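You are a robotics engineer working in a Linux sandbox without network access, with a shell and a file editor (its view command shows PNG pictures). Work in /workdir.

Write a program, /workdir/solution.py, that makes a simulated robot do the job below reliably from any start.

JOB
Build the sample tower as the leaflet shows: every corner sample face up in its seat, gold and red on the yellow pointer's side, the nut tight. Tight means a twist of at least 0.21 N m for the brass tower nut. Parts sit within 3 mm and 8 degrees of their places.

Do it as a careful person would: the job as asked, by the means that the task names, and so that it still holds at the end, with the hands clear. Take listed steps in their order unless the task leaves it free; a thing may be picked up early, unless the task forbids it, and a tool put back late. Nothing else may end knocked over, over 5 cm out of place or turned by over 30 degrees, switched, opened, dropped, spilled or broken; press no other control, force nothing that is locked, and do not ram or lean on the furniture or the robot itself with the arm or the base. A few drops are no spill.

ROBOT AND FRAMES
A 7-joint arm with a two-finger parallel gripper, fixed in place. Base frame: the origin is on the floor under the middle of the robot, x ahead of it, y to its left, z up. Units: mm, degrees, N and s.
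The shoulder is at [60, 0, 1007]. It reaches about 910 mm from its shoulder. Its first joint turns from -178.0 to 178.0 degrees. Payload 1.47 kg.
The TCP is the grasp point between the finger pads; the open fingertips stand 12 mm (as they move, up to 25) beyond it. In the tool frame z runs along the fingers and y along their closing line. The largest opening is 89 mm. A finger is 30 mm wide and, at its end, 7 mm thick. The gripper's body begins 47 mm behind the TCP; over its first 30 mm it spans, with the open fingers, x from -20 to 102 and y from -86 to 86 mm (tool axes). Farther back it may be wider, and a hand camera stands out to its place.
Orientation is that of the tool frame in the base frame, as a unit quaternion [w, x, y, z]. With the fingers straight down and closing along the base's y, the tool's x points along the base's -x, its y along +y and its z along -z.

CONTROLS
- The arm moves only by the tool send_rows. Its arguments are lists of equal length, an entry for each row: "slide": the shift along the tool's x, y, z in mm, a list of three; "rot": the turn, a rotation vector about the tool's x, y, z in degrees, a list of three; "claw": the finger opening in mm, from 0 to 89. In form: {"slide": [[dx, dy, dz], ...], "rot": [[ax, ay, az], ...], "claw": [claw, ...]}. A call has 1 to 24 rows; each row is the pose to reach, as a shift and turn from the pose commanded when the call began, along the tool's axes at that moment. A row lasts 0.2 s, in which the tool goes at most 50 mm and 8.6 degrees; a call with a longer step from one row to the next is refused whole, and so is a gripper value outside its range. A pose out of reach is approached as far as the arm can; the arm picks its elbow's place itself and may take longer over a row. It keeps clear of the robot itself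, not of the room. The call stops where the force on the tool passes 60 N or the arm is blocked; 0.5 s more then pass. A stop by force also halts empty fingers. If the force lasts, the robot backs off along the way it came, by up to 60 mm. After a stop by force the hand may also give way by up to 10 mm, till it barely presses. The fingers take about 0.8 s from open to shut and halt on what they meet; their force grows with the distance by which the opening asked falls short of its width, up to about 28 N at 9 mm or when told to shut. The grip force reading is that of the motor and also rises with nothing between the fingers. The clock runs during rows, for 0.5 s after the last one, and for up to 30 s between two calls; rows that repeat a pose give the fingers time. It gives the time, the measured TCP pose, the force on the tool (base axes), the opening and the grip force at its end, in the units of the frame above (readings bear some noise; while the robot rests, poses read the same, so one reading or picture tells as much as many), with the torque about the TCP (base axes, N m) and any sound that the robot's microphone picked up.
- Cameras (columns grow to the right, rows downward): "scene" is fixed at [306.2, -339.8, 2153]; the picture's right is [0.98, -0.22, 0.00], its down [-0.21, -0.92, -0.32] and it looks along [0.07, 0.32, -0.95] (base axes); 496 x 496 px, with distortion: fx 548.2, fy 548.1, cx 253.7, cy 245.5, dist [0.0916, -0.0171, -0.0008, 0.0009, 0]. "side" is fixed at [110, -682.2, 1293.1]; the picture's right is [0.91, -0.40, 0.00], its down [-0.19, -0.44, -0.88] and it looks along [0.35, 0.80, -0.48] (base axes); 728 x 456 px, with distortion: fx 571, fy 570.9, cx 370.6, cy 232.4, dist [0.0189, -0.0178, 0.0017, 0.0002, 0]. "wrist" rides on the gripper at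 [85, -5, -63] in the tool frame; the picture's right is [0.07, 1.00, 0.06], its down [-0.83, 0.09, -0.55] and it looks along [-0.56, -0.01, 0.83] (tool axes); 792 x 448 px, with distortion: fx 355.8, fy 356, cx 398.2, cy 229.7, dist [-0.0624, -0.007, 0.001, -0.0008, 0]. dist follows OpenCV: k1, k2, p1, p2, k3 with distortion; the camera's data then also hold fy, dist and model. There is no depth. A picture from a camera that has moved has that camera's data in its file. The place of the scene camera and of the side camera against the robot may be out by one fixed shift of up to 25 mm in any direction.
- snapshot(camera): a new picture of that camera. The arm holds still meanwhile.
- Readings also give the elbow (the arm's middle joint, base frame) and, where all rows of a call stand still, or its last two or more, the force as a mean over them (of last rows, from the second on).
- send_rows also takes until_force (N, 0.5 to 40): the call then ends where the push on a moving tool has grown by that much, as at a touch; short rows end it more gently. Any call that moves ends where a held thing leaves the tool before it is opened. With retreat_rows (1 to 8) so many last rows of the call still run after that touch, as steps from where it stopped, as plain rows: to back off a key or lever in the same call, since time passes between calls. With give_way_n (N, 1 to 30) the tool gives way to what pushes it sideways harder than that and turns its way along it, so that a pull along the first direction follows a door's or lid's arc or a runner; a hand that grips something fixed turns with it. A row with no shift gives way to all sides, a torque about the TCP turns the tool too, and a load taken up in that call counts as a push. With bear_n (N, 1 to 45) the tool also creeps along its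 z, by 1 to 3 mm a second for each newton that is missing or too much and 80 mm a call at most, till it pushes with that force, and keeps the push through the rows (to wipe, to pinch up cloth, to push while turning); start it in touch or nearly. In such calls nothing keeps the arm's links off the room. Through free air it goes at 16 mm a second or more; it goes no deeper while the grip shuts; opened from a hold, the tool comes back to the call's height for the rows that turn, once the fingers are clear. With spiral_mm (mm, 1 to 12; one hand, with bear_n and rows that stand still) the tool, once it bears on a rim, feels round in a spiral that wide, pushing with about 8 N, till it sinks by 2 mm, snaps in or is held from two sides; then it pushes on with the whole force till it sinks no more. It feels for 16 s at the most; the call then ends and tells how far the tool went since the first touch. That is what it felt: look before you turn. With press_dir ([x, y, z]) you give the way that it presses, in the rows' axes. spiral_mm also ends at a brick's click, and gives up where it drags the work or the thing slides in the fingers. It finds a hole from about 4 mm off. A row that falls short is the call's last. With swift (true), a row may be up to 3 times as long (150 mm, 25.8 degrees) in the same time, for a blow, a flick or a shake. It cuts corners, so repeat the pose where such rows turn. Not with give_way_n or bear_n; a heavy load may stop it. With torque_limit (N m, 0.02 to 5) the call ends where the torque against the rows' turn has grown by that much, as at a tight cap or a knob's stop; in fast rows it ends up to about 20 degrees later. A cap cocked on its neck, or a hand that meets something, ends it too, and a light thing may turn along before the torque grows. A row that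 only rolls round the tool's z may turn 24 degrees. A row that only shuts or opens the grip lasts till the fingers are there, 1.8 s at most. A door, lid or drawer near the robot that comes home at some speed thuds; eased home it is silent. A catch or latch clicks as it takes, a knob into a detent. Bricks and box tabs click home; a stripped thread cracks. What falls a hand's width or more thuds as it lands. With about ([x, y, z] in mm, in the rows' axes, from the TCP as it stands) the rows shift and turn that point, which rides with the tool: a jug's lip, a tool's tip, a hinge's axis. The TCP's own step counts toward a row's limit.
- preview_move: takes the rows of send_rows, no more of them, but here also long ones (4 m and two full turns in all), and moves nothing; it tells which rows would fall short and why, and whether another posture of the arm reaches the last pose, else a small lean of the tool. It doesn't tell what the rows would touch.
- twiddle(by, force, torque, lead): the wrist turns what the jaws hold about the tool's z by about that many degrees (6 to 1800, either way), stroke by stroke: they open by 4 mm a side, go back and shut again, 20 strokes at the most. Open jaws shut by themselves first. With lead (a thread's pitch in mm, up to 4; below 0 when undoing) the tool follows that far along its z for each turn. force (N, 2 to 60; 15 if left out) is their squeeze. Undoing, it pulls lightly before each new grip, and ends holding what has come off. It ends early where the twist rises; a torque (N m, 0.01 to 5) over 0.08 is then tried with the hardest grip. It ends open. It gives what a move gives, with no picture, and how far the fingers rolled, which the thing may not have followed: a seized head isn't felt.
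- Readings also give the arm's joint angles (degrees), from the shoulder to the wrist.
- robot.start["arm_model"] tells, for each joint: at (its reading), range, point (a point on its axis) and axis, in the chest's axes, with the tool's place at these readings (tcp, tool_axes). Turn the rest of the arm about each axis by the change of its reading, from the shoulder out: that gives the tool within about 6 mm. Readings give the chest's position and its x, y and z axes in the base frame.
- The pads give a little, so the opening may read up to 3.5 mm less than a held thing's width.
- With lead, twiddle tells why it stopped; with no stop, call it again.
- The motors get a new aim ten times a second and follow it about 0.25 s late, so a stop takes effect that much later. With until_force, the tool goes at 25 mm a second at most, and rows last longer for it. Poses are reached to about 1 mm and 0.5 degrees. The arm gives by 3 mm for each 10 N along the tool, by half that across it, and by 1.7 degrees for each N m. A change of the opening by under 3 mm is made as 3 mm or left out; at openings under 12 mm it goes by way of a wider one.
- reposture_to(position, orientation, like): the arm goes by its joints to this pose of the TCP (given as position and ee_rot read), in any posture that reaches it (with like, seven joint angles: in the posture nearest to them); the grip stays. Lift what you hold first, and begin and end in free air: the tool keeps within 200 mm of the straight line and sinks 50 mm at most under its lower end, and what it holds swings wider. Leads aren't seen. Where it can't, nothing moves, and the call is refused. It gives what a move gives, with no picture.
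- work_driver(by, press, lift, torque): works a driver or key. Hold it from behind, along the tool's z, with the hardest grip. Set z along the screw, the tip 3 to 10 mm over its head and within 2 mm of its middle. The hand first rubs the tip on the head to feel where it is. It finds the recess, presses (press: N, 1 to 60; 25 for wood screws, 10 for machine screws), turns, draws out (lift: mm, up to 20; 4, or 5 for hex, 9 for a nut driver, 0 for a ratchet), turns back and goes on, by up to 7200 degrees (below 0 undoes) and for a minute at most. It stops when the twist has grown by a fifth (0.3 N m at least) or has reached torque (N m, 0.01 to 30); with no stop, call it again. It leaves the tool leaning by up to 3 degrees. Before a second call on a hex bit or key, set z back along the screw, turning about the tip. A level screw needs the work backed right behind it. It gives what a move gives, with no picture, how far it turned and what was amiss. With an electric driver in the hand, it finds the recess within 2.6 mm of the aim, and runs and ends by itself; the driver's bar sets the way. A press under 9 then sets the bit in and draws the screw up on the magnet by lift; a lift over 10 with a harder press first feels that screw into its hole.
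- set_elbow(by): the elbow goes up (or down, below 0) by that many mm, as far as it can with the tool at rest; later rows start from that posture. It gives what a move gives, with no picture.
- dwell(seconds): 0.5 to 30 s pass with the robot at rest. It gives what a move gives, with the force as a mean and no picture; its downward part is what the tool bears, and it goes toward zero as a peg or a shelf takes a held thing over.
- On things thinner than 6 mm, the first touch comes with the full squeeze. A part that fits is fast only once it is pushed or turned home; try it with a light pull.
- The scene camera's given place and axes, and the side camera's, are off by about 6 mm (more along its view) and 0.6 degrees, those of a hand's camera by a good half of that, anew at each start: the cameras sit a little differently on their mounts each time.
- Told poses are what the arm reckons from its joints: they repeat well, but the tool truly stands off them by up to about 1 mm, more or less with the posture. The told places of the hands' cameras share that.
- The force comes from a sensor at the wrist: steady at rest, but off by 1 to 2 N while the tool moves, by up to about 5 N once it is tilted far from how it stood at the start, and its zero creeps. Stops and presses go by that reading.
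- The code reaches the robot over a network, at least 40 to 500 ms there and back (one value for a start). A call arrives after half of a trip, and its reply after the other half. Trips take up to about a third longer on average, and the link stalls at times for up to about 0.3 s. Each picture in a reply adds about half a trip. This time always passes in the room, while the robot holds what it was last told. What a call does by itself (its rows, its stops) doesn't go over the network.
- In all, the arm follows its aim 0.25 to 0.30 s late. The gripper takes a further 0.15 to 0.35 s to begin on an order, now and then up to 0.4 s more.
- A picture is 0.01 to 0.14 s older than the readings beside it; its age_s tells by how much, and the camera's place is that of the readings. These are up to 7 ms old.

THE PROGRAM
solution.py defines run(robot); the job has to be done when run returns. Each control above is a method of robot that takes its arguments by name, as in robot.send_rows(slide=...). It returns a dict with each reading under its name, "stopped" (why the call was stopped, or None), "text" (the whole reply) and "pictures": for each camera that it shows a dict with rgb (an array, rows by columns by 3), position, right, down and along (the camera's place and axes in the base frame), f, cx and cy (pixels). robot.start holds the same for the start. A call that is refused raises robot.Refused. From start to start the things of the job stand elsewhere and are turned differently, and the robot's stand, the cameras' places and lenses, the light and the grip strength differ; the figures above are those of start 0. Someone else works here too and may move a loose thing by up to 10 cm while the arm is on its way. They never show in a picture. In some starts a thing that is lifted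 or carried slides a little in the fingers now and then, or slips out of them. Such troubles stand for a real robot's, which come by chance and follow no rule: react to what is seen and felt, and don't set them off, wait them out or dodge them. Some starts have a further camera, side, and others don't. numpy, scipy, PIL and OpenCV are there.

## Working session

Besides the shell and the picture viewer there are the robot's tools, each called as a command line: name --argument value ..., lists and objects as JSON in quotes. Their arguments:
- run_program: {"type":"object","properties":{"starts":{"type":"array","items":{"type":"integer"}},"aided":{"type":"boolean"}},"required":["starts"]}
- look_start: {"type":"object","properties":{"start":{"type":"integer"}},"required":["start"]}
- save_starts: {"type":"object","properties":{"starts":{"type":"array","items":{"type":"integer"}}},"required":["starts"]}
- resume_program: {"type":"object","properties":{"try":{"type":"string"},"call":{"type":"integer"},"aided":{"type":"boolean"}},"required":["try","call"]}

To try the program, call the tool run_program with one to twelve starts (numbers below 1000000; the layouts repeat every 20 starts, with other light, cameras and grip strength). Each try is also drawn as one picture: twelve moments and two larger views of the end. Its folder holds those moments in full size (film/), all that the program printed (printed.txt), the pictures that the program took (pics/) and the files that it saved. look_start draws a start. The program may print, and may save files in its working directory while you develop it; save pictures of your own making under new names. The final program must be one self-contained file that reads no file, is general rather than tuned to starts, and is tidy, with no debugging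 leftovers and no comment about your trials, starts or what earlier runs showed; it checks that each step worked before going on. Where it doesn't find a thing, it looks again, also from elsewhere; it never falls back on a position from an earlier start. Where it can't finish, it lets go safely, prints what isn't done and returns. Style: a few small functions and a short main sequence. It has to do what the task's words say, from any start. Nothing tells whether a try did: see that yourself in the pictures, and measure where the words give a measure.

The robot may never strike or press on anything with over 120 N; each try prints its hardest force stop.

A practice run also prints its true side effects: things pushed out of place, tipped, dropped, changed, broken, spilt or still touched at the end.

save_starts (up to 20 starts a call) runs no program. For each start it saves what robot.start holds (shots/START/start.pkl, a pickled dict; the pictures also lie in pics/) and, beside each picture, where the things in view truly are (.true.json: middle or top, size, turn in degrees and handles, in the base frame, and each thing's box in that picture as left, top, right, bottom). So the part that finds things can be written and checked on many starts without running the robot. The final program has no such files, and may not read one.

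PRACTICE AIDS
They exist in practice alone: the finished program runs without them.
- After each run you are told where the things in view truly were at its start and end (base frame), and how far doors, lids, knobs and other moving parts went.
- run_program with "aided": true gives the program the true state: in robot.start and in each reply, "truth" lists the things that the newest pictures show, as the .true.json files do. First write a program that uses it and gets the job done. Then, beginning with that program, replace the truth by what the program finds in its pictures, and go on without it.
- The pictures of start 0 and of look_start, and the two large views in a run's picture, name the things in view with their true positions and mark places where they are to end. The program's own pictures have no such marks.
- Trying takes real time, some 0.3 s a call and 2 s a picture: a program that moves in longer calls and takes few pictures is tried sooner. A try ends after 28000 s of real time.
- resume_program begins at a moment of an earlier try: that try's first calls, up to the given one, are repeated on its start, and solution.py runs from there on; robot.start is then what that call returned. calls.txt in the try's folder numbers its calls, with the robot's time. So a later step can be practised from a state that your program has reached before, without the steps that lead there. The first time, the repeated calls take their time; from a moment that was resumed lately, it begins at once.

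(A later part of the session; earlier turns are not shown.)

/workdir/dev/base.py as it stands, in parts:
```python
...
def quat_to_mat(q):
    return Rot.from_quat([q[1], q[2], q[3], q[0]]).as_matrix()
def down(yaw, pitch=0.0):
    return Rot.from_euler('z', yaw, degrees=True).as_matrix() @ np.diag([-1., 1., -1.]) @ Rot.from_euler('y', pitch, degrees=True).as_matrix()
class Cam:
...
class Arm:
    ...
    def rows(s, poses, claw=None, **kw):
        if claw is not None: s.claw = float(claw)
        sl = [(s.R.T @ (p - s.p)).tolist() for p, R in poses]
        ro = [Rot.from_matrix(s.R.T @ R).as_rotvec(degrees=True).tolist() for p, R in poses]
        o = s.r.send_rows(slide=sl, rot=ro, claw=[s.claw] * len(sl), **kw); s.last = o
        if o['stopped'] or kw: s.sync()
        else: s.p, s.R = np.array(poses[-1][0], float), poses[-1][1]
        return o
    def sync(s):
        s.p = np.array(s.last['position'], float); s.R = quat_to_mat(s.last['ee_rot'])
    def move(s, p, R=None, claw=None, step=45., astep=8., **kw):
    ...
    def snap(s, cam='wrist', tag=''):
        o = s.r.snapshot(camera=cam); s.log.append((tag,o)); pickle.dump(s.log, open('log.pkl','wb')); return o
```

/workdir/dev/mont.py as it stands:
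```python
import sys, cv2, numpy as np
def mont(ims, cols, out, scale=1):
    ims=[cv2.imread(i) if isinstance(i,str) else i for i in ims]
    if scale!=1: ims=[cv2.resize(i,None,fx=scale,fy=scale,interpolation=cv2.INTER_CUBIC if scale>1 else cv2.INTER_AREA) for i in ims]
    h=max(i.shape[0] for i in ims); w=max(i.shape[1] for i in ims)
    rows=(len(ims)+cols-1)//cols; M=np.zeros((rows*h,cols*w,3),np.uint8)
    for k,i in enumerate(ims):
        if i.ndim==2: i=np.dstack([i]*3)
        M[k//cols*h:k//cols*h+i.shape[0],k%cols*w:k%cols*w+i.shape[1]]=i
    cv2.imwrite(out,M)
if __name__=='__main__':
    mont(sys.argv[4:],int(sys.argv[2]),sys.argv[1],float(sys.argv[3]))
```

View /workdir/v/a.png

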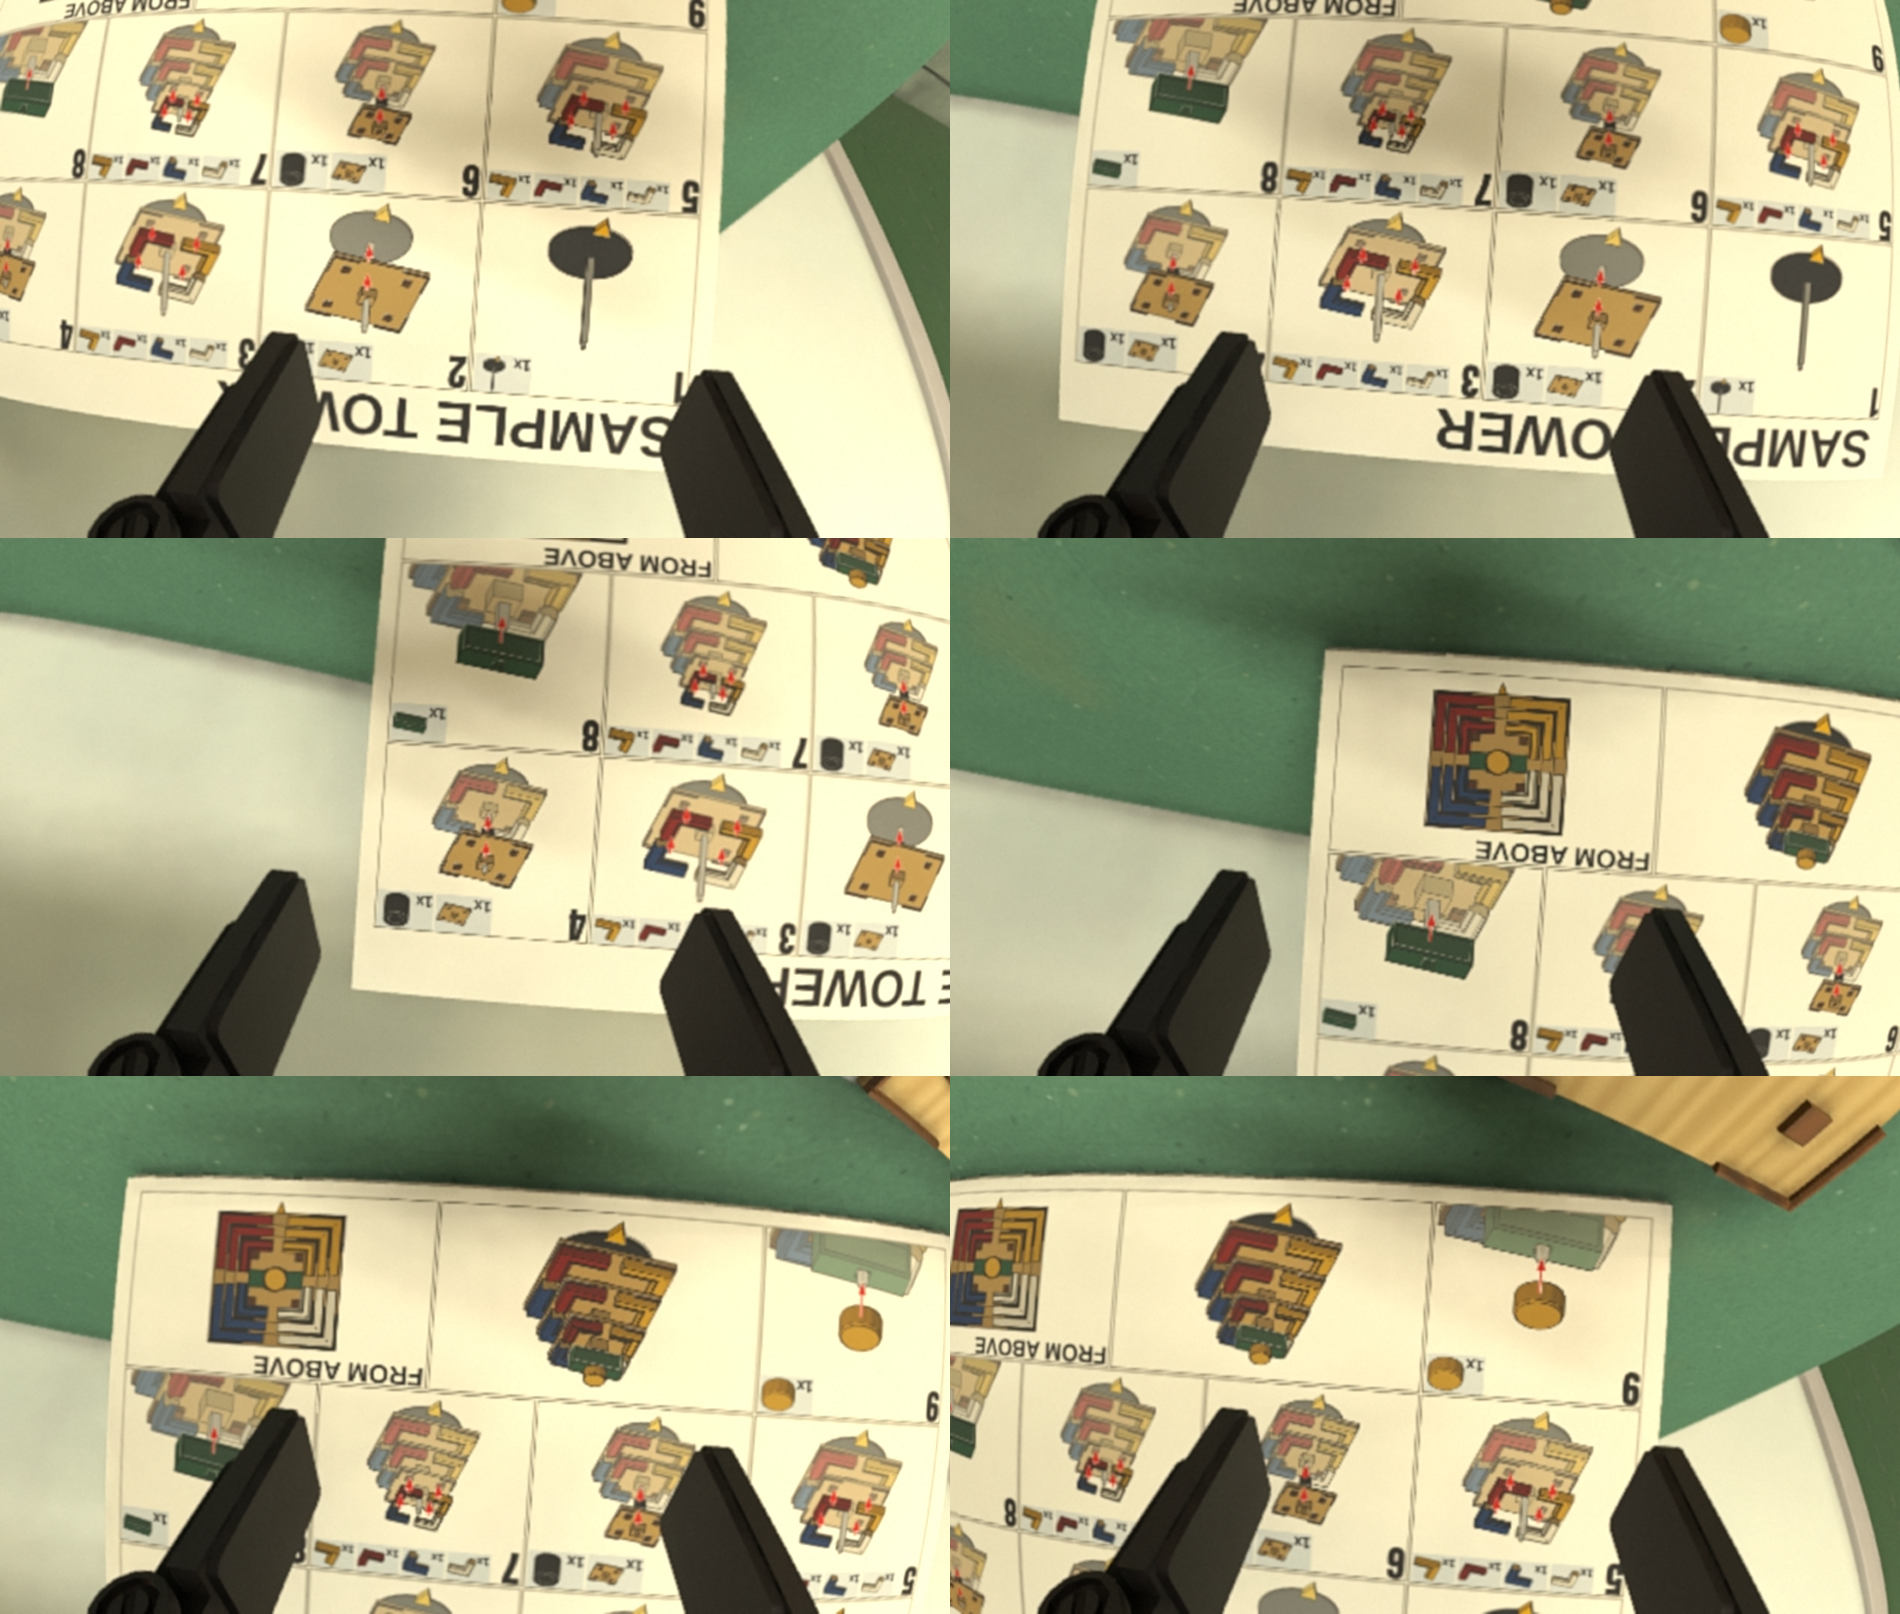

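View /workdir/v/b.png

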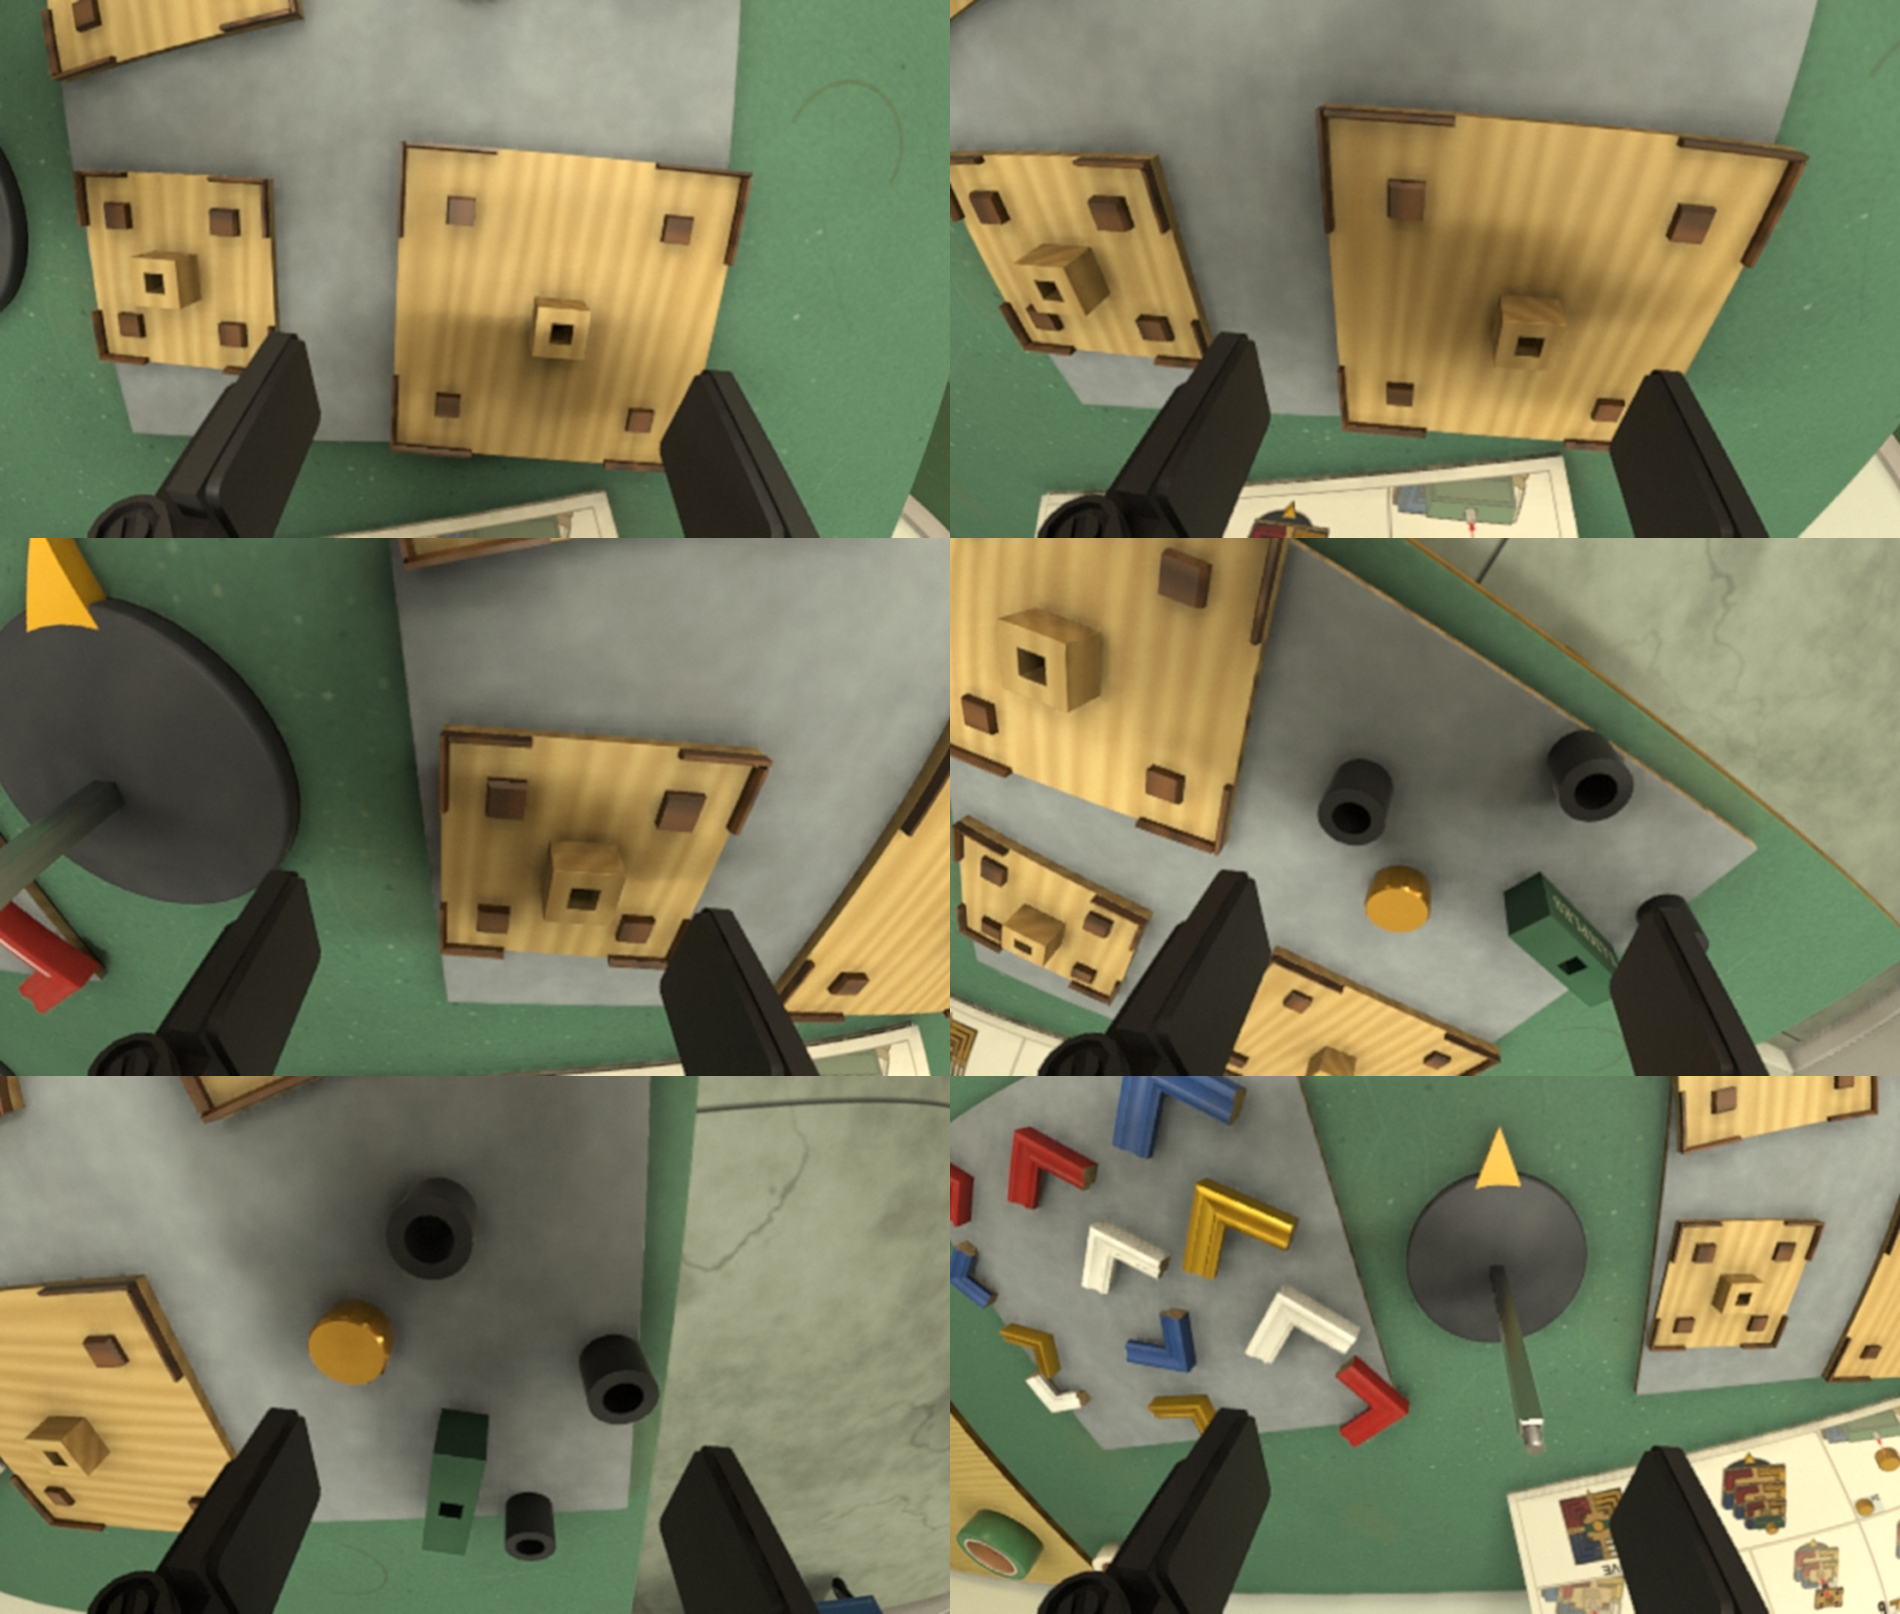

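View /workdir/v/c.png

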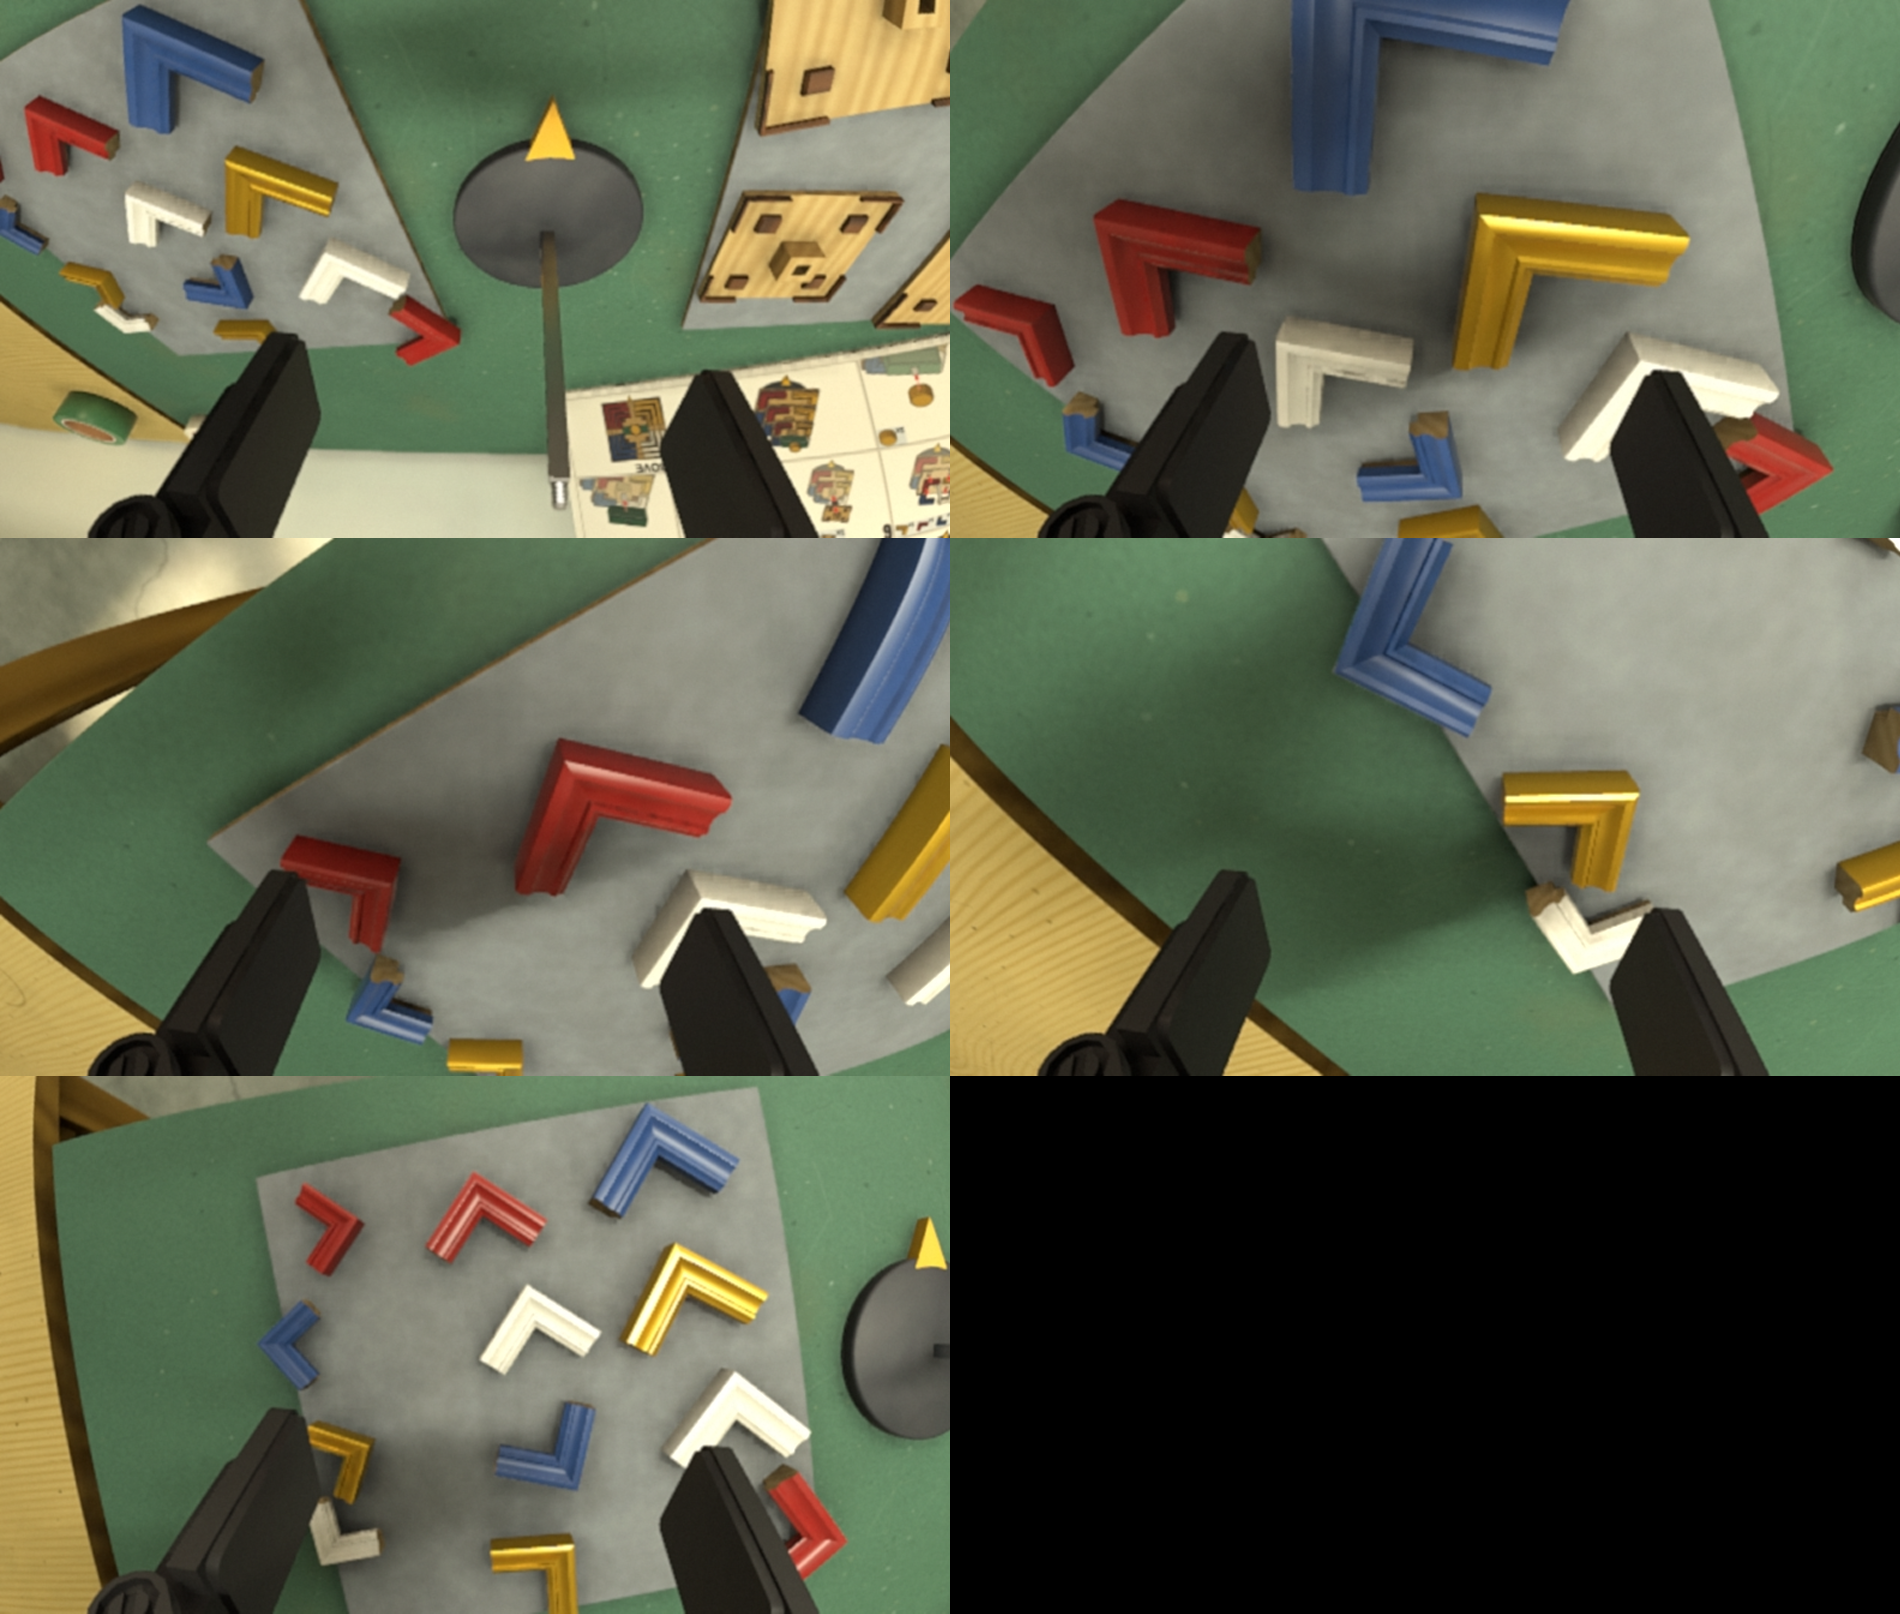

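```bash
cd /workdir; cat > /tmp/d.py <<'E'
import sys; sys.path.insert(0,'dev')
from base import *
L=pickle.load(open('runs/003_start0/log.pkl','rb'))
seen=set()
print(L[0][1]['text'], L[0][1]['taken'])
for tag,o in L:
    tr=o['truth']
    th=tr['things'] if isinstance(tr,dict) else tr
    for t in th:
        if t['name'] not in seen:
            seen.add(t['name']); print({k:v for k,v in t.items() if k!='box'})
E
python3 /tmp/d.py | grep -v -E "large (red|blue|white)|medium (red|blue|white)"
```

```text
taken 
{'name': 'tower foot', 'centre': [438.0, 200.0, 839.0], 'size': [134.0, 162.0, 190.0], 'yaw': -83.0, 'tilt': 0, 'foot_top_z': [744.0, 934.0]}
{'name': 'black sleeve', 'centre': [199.0, 603.0, 764.0], 'size': [25.0, 25.0, 23.0], 'yaw': -172.0, 'tilt': 0, 'foot_top_z': [753.0, 775.0]}
{'name': 'large tier', 'centre': [432.0, 577.0, 764.0], 'size': [163.0, 163.0, 23.0], 'yaw': -173.0, 'tilt': 0, 'foot_top_z': [753.0, 775.0]}
{'name': 'large gold corner sample', 'centre': [446.0, 13.0, 761.0], 'size': [69.0, 69.0, 17.0], 'yaw': -21.0, 'tilt': 0, 'foot_top_z': [753.0, 770.0]}
{'name': 'medium tier', 'centre': [276.0, 345.0, 764.0], 'size': [133.0, 133.0, 23.0], 'yaw': -160.0, 'tilt': 0, 'foot_top_z': [753.0, 775.0]}
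{'name': 'medium gold corner sample', 'centre': [632.0, -72.0, 761.0], 'size': [55.0, 55.0, 16.0], 'yaw': -80.0, 'tilt': 0, 'foot_top_z': [753.0, 769.0]}
{'name': 'small tier', 'centre': [449.0, 380.0, 764.0], 'size': [104.0, 104.0, 23.0], 'yaw': 8.0, 'tilt': 0, 'foot_top_z': [753.0, 775.0]}
{'name': 'small gold corner sample', 'centre': [562.0, -212.0, 760.0], 'size': [42.0, 42.0, 15.0], 'yaw': -103.0, 'tilt': 0, 'foot_top_z': [753.0, 768.0]}
```

save_starts --starts '[20,21,22,23,24,44,64,1004,28,34,54,100014,999999]'

```text
shots/20: start.pkl, pics/000_scene.true.json, pics/000_wrist.true.json, pics/000_side.true.json
shots/21: start.pkl, pics/000_scene.true.json, pics/000_wrist.true.json, pics/000_side.true.json
shots/22: start.pkl, pics/000_scene.true.json, pics/000_wrist.true.json, pics/000_side.true.json
shots/23: start.pkl, pics/000_scene.true.json, pics/000_wrist.true.json, pics/000_side.true.json
shots/24: start.pkl, pics/000_scene.true.json, pics/000_wrist.true.json, pics/000_side.true.json
shots/44: start.pkl, pics/000_scene.true.json, pics/000_wrist.true.json, pics/000_side.true.json
shots/64: start.pkl, pics/000_scene.true.json, pics/000_wrist.true.json, pics/000_side.true.json
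shots/1004: start.pkl, pics/000_scene.true.json, pics/000_wrist.true.json, pics/000_side.true.json
shots/28: start.pkl, pics/000_scene.true.json, pics/000_wrist.true.json, pics/000_side.true.json
shots/34: start.pkl, pics/000_scene.true.json, pics/000_wrist.true.json, pics/000_side.true.json
shots/54: start.pkl, pics/000_scene.true.json, pics/000_wrist.true.json, pics/000_side.true.json
shots/100014: start.pkl, pics/000_scene.true.json, pics/000_wrist.true.json, pics/000_side.true.json
shots/999999: start.pkl, pics/000_scene.true.json, pics/000_wrist.true.json, pics/000_side.true.json
```

```bash
cd /workdir; cat > /tmp/c.py <<'E'
import sys; sys.path.insert(0,'dev')
from base import *
import glob
for i in [0,20,1,21,2,22,3,23,4,24,44,64,1004,8,28,14,34,54,100014,19,999999]:
    s=pickle.load(open(f'shots/{i}/start.pkl','rb')); w=Cam(s['pictures']['wrist']); R=quat_to_mat(s['ee_rot'])
    T={}
    for f in glob.glob(f'shots/{i}/pics/*.true.json'):
        for t in json.load(open(f))['things']: T[(t['name'],tuple(t['centre']))]=t
    ft=[t for t in T.values() if t['name']=='tower foot'][0]
    lt=[t for t in T.values() if t['name']=='large gold corner sample'][0]
    print(i,len(s['pictures']),s['position'],np.round(R.T@(w.pos-s['position'])),w.K[0,0],w.rgb.shape[:2],w.dist[:2],ft['centre'],ft['size'][2],ft['yaw'],lt['centre'],lt['yaw'],[(t['name'][:10],t['tilt']) for t in T.values() if t['tilt']>1])
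E
python3 /tmp/c.py
```

```text
0 3 [162.9, 343.0, 1081.4] [ 86.  -5. -62.] 355.8 (448, 792) [-0.0624 -0.007 ] [438.0, 200.0, 839.0] 190.0 -83.0 [446.0, 13.0, 761.0] -21.0 []
20 3 [459.0, 63.9, 1073.5] [ 92.  -6. -68.] 182.9 (448, 792) [-0.0392  0.0087] [438.0, 200.0, 839.0] 190.0 -83.0 [446.0, 13.0, 761.0] -21.0 []
1 3 [384.5, 257.1, 1057.6] [ 87.  -2. -62.] 217.5 (448, 792) [-0.0189  0.0003] [418.0, 158.0, 838.0] 199.0 -63.0 [388.0, -37.0, 757.0] 152.0 []
21 3 [390.9, 122.2, 1081.8] [ 89.   1. -68.] 343.8 (448, 792) [-0.0276 -0.0145] [418.0, 158.0, 838.0] 199.0 -63.0 [388.0, -37.0, 757.0] 152.0 []
2 3 [459.6, -56.9, 1024.8] [ 94.   2. -68.] 220.1 (448, 792) [-0.0261  0.0159] [545.0, 250.0, 847.0] 200.0 -178.0 [618.0, 32.0, 765.0] -47.0 []
22 3 [375.2, 379.7, 1064.4] [ 91.   3. -66.] 240.6 (448, 792) [-0.0599  0.0255] [545.0, 250.0, 847.0] 200.0 -178.0 [618.0, 32.0, 765.0] -47.0 []
3 3 [457.4, -71.5, 1058.9] [ 90.  -3. -67.] 192.2 (448, 792) [-0.0305  0.0072] [522.0, 67.0, 838.0] 188.0 65.0 [456.0, -112.0, 762.0] -54.0 [('large red ', 9), ('small gold', 18)]
23 3 [456.4, -76.7, 990.3] [ 92.   4. -64.] 217.7 (448, 792) [-0.0629  0.0188] [522.0, 67.0, 838.0] 188.0 65.0 [456.0, -112.0, 762.0] -54.0 [('large red ', 9), ('small gold', 18)]
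4 3 [471.6, 18.7, 1022.3] [ 94.  -0. -63.] 241.7 (448, 792) [-0.0055 -0.0052] [563.0, 198.0, 841.0] 185.0 -75.0 [545.0, 19.0, 767.0] -57.0 [('black slee', 90)]
24 3 [387.5, 132.4, 996.2] [ 91.  -5. -63.] 290.7 (448, 792) [-0.0308 -0.0053] [563.0, 198.0, 841.0] 185.0 -75.0 [545.0, 19.0, 767.0] -57.0 [('black slee', 90)]
44 3 [417.2, -163.1, 1063.6] [ 85.   1. -62.] 176.5 (448, 792) [-0.0029  0.006 ] [563.0, 198.0, 841.0] 185.0 -75.0 [545.0, 19.0, 767.0] -57.0 [('black slee', 90)]
64 3 [285.4, 439.3, 1021.6] [ 94.   3. -68.] 205.2 (448, 792) [-0.0468  0.0139] [563.0, 198.0, 841.0] 185.0 -75.0 [545.0, 19.0, 767.0] -57.0 [('black slee', 90)]
1004 3 [374.9, 112.2, 1087.8] [ 96.   2. -69.] 207.8 (448, 792) [-0.0616  0.0136] [563.0, 198.0, 841.0] 185.0 -75.0 [545.0, 19.0, 767.0] -57.0 [('black slee', 90)]
8 3 [402.7, -277.3, 997.0] [ 90.   0. -67.] 242.4 (448, 792) [-0.0751  0.0257] [588.0, 164.0, 833.0] 198.0 -119.0 [425.0, -7.0, 753.0] 126.0 [('large red ', 10)]
28 3 [441.9, -234.7, 1059.7] [ 90.   1. -65.] 326.2 (448, 792) [-0.0281 -0.0097] [588.0, 164.0, 833.0] 198.0 -119.0 [425.0, -7.0, 753.0] 126.0 [('large red ', 10)]
14 3 [459.9, -51.6, 1058.2] [ 90.   6. -67.] 173.9 (448, 792) [-0.0024  0.0003] [482.0, 39.0, 826.0] 190.0 -81.0 [422.0, -137.0, 749.0] 124.0 [('small gold', 22)]
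34 3 [401.9, 351.9, 1050.8] [ 88.   2. -62.] 230.3 (448, 792) [-0.0335  0.0017] [482.0, 39.0, 826.0] 190.0 -81.0 [422.0, -137.0, 749.0] 124.0 [('small gold', 20)]
54 3 [447.8, -117.6, 985.2] [ 89.   6. -62.] 200.6 (448, 792) [-0.0657  0.0097] [482.0, 39.0, 826.0] 190.0 -81.0 [422.0, -137.0, 749.0] 124.0 [('small gold', 20)]
100014 3 [450.8, -239.2, 1052.0] [ 89.   0. -64.] 194.2 (448, 792) [-0.0745  0.0122] [482.0, 39.0, 826.0] 190.0 -81.0 [422.0, -137.0, 749.0] 124.0 [('small gold', 21)]
19 3 [285.9, 303.6, 986.2] [ 94.   1. -63.] 200.8 (448, 792) [-0.0121  0.0105] [549.0, 231.0, 828.0] 193.0 -67.0 [439.0, 30.0, 749.0] -40.0 [('large red ', 9)]
999999 3 [478.6, 62.6, 1039.1] [ 92.  -4. -62.] 244.0 (448, 792) [-0.0177  0.0231] [549.0, 231.0, 828.0] 193.0 -67.0 [439.0, 30.0, 749.0] -40.0 [('large red ', 9)]
```

```bash
cd /workdir; python3 - <<'E'
s=open('dev/base.py').read()
s=s.replace("""        if o['stopped'] or kw: s.sync()
        else: s.p, s.R = np.array(poses[-1][0], float), poses[-1][1]
""","        s.sync()\n")
open('dev/base.py','w').write(s)
E
cat > dev/e1.py <<'E'
def run(robot):
    a = Arm(robot)
    w = Cam(robot.start['pictures']['wrist']); cp = a.R.T @ (w.pos - a.p); cd = a.R.T @ w.R[2]
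    def at(p, yaw, pitch, tag=None, cam='wrist', claw=None):
        R = down(yaw, pitch); o = a.move(p, R, claw)
        print(tag, np.round(a.p - p, 1), np.round(Rot.from_matrix(R.T @ a.R).as_rotvec(degrees=True), 2), o['stopped'], o['ft_force'], o['joint angles'])
        if tag: a.snap(cam, tag)
    at([300, 200, 1050], 0, 0)
    at([430, 200, 960], 0, 0, 'rodtop')
    at([445, 200, 925], 0, 0, 'rodtop')
    at([445, 200, 925], 7, -30, 'rodtop')
    at([440, 200, 925], 52, -30, 'rodtop')
    at([438, 200, 925], 97, 0, 'rodtop')
    at([438, 200, 1000], 97, 0, 'rodtop')
    at([438, 200, 1000], 187, 0, 'rodtop') if 0 else None
    at([449, 400, 1000], 90, 0)
    at([449, 400, 1000], 8, 0)
    at([475, 380, 800], 8, 0, 'small')
    at([449, 380, 800], 8, -25, 'small')
    at([449, 380, 850], 8, 30, 'small')
    at([449, 380, 900], 8, 0)
    at([260, 520, 900], 0, 0)
    at([270, 580, 810], 0, 0, 'header')
    at([260, 580, 815], 0, -25, 'header')
    at([280, 505, 805], 0, -20, 'nut')
    at([260, 540, 830], 90, 0, 'header')
    at([230, 580, 815], 180, -20, 'header')
    at([260, 540, 1000], 90, 0)
    at([280, 300, 1050], 0, 0)
    at([350, 0, 1050], 0, 0)
    at([446, 13, 850], 69, 0)
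    at([446, 13, 800], 159, -20, 'gold')
    at([473, -84, 795], 153, -20, 'white')
    at([406, -124, 795], 152, -20, 'red')
    at([535, -75, 820], 70, 0)
    at([535, -75, 795], -6, -20, 'blue')
    at([535, -75, 1000], -6, 0)
    at([240, -380, 1080], -24, 0, 'grip', 'side', 22)
    at([240, -380, 1080], 66, 0, 'grip', 'side', 22)
    at([240, -380, 1080], 21, 0, 'grip', 'side', 22)
    a.snap()
E
cat dev/base.py dev/e1.py > solution.py
```

```text
(no output)
```

run_program --starts '[0]'

```text
start 0: the program ran to its end; ended at 51 s after 54 calls; force stops 0; side effects: none; picture: runs/005_start0/film.png
truly, at the start (base frame, mm): tower foot middle [438.0, 200.0, 839.0], turned -83.0 degrees; black sleeve middle [199.0, 603.0, 764.0], turned -172.0 degrees; large tier middle [432.0, 577.0, 764.0], turned -173.0 degrees; large gold corner sample middle [446.0, 13.0, 761.0], turned -21.0 degrees; large red corner sample middle [589.0, 95.0, 761.0], turned -135.0 degrees; large blue corner sample middle [362.0, -15.0, 761.0], turned -25.0 degrees; large white corner sample middle [525.0, 53.0, 761.0], turned -31.0 degrees; black sleeve middle [179.0, 507.0, 764.0], turned 48.0 degrees; medium tier middle [276.0, 345.0, 764.0], turned -160.0 degrees; medium gold corner sample middle [632.0, -72.0, 761.0], turned -80.0 degrees; medium red corner sample middle [406.0, -124.0, 761.0], turned -28.0 degrees; medium blue corner sample middle [535.0, -75.0, 761.0], turned 174.0 degrees; medium white corner sample middle [473.0, -84.0, 761.0], turned -27.0 degrees; black sleeve middle [247.0, 457.0, 764.0], turned -169.0 degrees; small tier middle [449.0, 380.0, 764.0], turned 8.0 degrees; small gold corner sample middle [562.0, -212.0,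 760.0], turned -103.0 degrees
truly, at the end (base frame, mm): tower foot middle [438.0, 200.0, 839.0], turned -83.0 degrees; black sleeve middle [199.0, 603.0, 764.0], turned -172.0 degrees; large tier middle [432.0, 577.0, 764.0], turned -173.0 degrees; large gold corner sample middle [446.0, 13.0, 761.0], turned -21.0 degrees; large red corner sample middle [589.0, 95.0, 761.0], turned -135.0 degrees; large blue corner sample middle [362.0, -15.0, 761.0], turned -25.0 degrees; large white corner sample middle [525.0, 53.0, 761.0], turned -31.0 degrees; black sleeve middle [179.0, 507.0, 764.0], turned 48.0 degrees; medium tier middle [276.0, 345.0, 764.0], turned -160.0 degrees; medium gold corner sample middle [632.0, -72.0, 761.0], turned -80.0 degrees; medium red corner sample middle [406.0, -124.0, 761.0], turned -28.0 degrees; medium blue corner sample middle [535.0, -75.0, 761.0], turned 174.0 degrees; medium white corner sample middle [473.0, -84.0, 761.0], turned -27.0 degrees; black sleeve middle [247.0, 457.0, 764.0], turned -169.0 degrees; small tier middle [449.0, 380.0, 764.0], turned 8.0 degrees; small gold corner sample middle [562.0, -212.0, 760.0], turned -103.0 degrees
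113.3, 93.0, -87.1]
small [ 0.7  0.1 -1.8] [-0.06 -2.88  0.08] None [0.1, -0.3, -0.7] [175.5, -79.6, -91.3, 74.1, -55.2, 103.9, -115.0]
None [-0.3 -0.8 -0.9] [-0.02  0.34  0.09] None [0.1, -0.2, -0.1] [163.1, -69.2, -85.6, 100.2, -68.5, 90.6, -103.7]
None [ 84.6 -62.7  -0.8] [ 0.   -0.34 -3.55] None [0.1, 0.0, -0.1] [175.4, -61.0, -90.6, 102.5, -62.0, 83.5, -87.4]
header [  75.2 -122.7   88.4] [-0.23 -0.34 -3.67] None [0.1, -0.1, -0.2] [175.3, -62.6, -89.7, 102.4, -63.3, 84.5, -87.0]
header [  85.3 -122.6   83.4] [-0.76 24.65 -2.91] None [0.2, -0.3, -0.2] [175.4, -62.5, -89.7, 102.4, -63.3, 84.4, -86.5]
nut [ 64.5 -46.5  91.2] [-1.11 19.08 -2.96] None [0.0, 0.0, 0.0] [175.2, -62.4, -89.9, 103.1, -63.9, 83.7, -86.0]
header [ 84.6 -81.2  66.3] [ 0.27 -1.16 86.21] None [0.1, 0.0, -0.1] [175.3, -62.5, -89.8, 103.1, -64.0, 83.7, -86.7]
header [ 88.7 -92.6  62.2] [ 24.61  -0.24 132.02] None [0.1, 0.0, -0.3] [175.2, -68.2, -89.4, 106.6, -68.3, 76.4, -124.3]
None [  58.6  -52.3 -121.6] [-4.99 -6.49 44.51] None [0.0, 0.1, -0.7] [175.2, -67.0, -90.0, 106.6, -67.2, 75.6, -125.1]
None [-0.7  0.8  0.7] [-0.11 -0.34 -0.23] None [0.3, -0.1, 0.2] [139.5, -54.9, -54.7, 120.3, -42.5, 96.6, -86.0]
None [-0.1  0.1  0.8] [0.11 0.34 0.  ] None [0.3, 0.2, -0.5] [103.6, -87.1, -39.8, 128.1, -51.0, 125.1, -114.2]
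None [-17.2  -3.9  36.1] [ 0.31  0.35 12.69] None [0.1, 0.0, -0.2] [111.1, -115.7, -57.0, 136.3, -86.3, 131.1, -175.4]
gold [-18.1  -2.7  86.5] [ 17.57  14.65 101.6 ] None [0.1, -0.4, -0.5] [111.3, -115.6, -57.0, 136.1, -85.8, 131.1, -175.1]
white [-44.9  94.6  92.2] [16.32 15.29 95.3 ] None [0.1, -0.2, -0.3] [111.4, -115.4, -56.9, 135.9, -85.6, 131.1, -175.5]
red [ 21.3 135.7  92.3] [16.15 15.4  94.31] None [-0.1, -0.2, -0.4] [111.5, -115.4, -56.9, 136.0, -85.5, 131.1, -175.2]
None [-107.7   86.6   67.3] [-0.17  0.44 13.28] None [-0.1, -0.1, -0.4] [111.5, -115.4, -56.9, 136.0, -85.5, 131.1, -175.2]
blue [ 0.3 -0.5 -0.3] [0.   0.06 0.05] None [0.3, -0.2, 0.2] [87.0, -97.5, -87.4, 136.3, -108.3, 84.0, -131.2]
None [-0.3  1.2 -0.2] [-0.12 -0.11 -0.16] None [0.3, -0.3, -0.5] [107.0, -77.2, -63.3, 104.2, -69.8, 111.6, -136.1]
grip [ 0.2 -0.9  1.4] [-0.14 -0.09 -0.1 ] None [0.2, 0.1, -0.5] [60.8, -85.4, -42.4, 101.9, -71.0, 134.6, -163.4]
grip [ 0.8 -0.1  0.5] [-1.000e-01 -7.000e-02  7.254e+01] None [0.1, -0.3, -0.4] [78.6, -97.4, -26.0, 100.6, -84.7, 154.1, -175.3]
grip [0.8 0.1 0.6] [-0.13  0.09 27.65] None [0.0, -0.1, -0.2] [78.6, -97.3, -26.1, 100.6, -84.7, 154.1, -175.3]
```

```bash
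cd /workdir; head -14 runs/005_start0/printed.txt; python3 - <<'E'
import pickle
for i in [1,2,3,4,8,11,12,17]:
    s=pickle.load(open(f'shots/{i}/start.pkl','rb')); print(s['position'],s['joint angles'])
E
```

```text
None [-0.2 -0.4 -0.1] [-0.11  0.11 -0.11] None [-0.1, 0.2, 0.0] [62.8, -34.7, -17.3, 132.9, -9.7, 80.8, -130.1]
rodtop [ 0.8 -1.2  0. ] [0.   0.   0.34] None [0.5, -0.4, -0.2] [61.7, -10.4, -31.9, 127.6, -6.2, 61.4, -146.4]
rodtop [-0.1 -0.3  0.8] [ 0.11 -0.34 -0.23] None [-0.1, 0.1, 0.4] [61.3, -5.0, -33.2, 128.8, -3.6, 55.2, -149.9]
rodtop [ 0.   1.2 -0.1] [-0.12  0.27  0.15] None [0.4, -0.2, 0.1] [49.5, -18.2, -21.3, 151.1, -44.7, 23.7, -121.4]
rodtop [-0.5  0.1 -0.4] [ 0.19 -0.06 -0.12] None [0.4, -0.2, -0.7] [86.7, -40.4, -67.7, 151.1, -49.0, 26.8, -175.2]
rodtop [0.2 0.9 0.4] [  6.1  -14.05  22.36] None [0.0, -0.2, -0.3] [135.1, -115.6, -54.4, 134.2, -91.6, 118.1, -175.3]
rodtop [ -0.7   0.9 -71.8] [  5.42 -13.59  21.87] None [0.1, -0.2, -0.2] [136.5, -115.6, -53.3, 133.3, -91.0, 119.5, -175.3]
None [ -6.1 -83.5 -30.4] [ 2.11 -5.84  6.16] None [0.2, 0.1, -0.1] [162.2, -99.1, -52.7, 109.6, -89.2, 122.3, -175.4]
None [0.1 0.3 0. ] [ 0.11  0.01 -0.02] None [0.1, -0.2, -0.1] [175.4, -77.1, -66.5, 84.9, -78.1, 114.1, -102.5]
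small [ 0.8 -0.2  0. ] [ 0.11  0.01 -0.02] None [0.3, -0.3, 0.2] [165.2, -93.7, -81.4, 99.4, -92.4, 99.2, -103.8]
small [-0.7  0.6  0.1] [-0.06 -0.24  0.14] None [0.1, 0.0, 0.5] [158.2, -89.3, -87.6, 123.4, -113.3, 93.0, -87.1]
small [ 0.7  0.1 -1.8] [-0.06 -2.88  0.08] None [0.1, -0.3, -0.7] [175.5, -79.6, -91.3, 74.1, -55.2, 103.9, -115.0]
None [-0.3 -0.8 -0.9] [-0.02  0.34  0.09] None [0.1, -0.2, -0.1] [163.1, -69.2, -85.6, 100.2, -68.5, 90.6, -103.7]
None [ 84.6 -62.7  -0.8] [ 0.   -0.34 -3.55] None [0.1, 0.0, -0.1] [175.4, -61.0, -90.6, 102.5, -62.0, 83.5, -87.4]
[384.5, 257.1, 1057.6] [42.0, -12.7, -3.2, 115.4, -0.8, 77.3, -141.0]
[459.6, -56.9, 1024.8] [-95.1, -48.9, 62.2, 119.1, 41.8, 89.4, 135.4]
[457.4, -71.5, 1058.9] [-95.3, -44.3, 59.8, 114.4, 37.1, 91.5, 136.7]
[471.6, 18.7, 1022.3] [85.8, -41.3, -63.5, 118.8, -36.4, 84.0, -146.2]
[402.7, -277.3, 997.0] [-41.2, -6.7, 2.1, 119.3, 0.2, 67.2, 140.8]
[439.6, -147.0, 993.3] [-107.8, -48.9, 65.4, 122.8, 43.5, 84.5, 122.3]
[460.4, 47.4, 987.5] [89.4, -44.3, -65.0, 124.8, -39.9, 80.5, -139.6]
[468.5, -256.2, 994.2] [-26.6, 1.5, -5.6, 110.7, 0.1, 67.9, 147.8]
```

```bash
cd /workdir; cat > /tmp/d.py <<'E'
import sys; sys.path.insert(0,'dev')
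from base import *
from mont import mont
L=pickle.load(open('runs/005_start0/log.pkl','rb'))
print([(i,t) for i,(t,o) in enumerate(L)])
g=lambda i:list(L[i][1]['pictures'].values())[0]['rgb'][:,:,::-1]
mont([g(1)[150:448,250:550],g(2)[150:448,250:550],g(3)[150:448,250:550],g(4)[150:448,250:550],g(-4)[0:298,200:500],g(-3)[0:298,200:500]],3,'v/a.png',2)
mont([g(6),g(7)],1,'v/b.png',1.5)
E
python3 /tmp/d.py
```

```text
[(0, 'rodtop'), (1, 'rodtop'), (2, 'rodtop'), (3, 'rodtop'), (4, 'rodtop'), (5, 'rodtop'), (6, 'small'), (7, 'small'), (8, 'small'), (9, 'header'), (10, 'header'), (11, 'nut'), (12, 'header'), (13, 'header'), (14, 'gold'), (15, 'white'), (16, 'red'), (17, 'blue'), (18, 'grip'), (19, 'grip'), (20, 'grip'), (21, '')]
```

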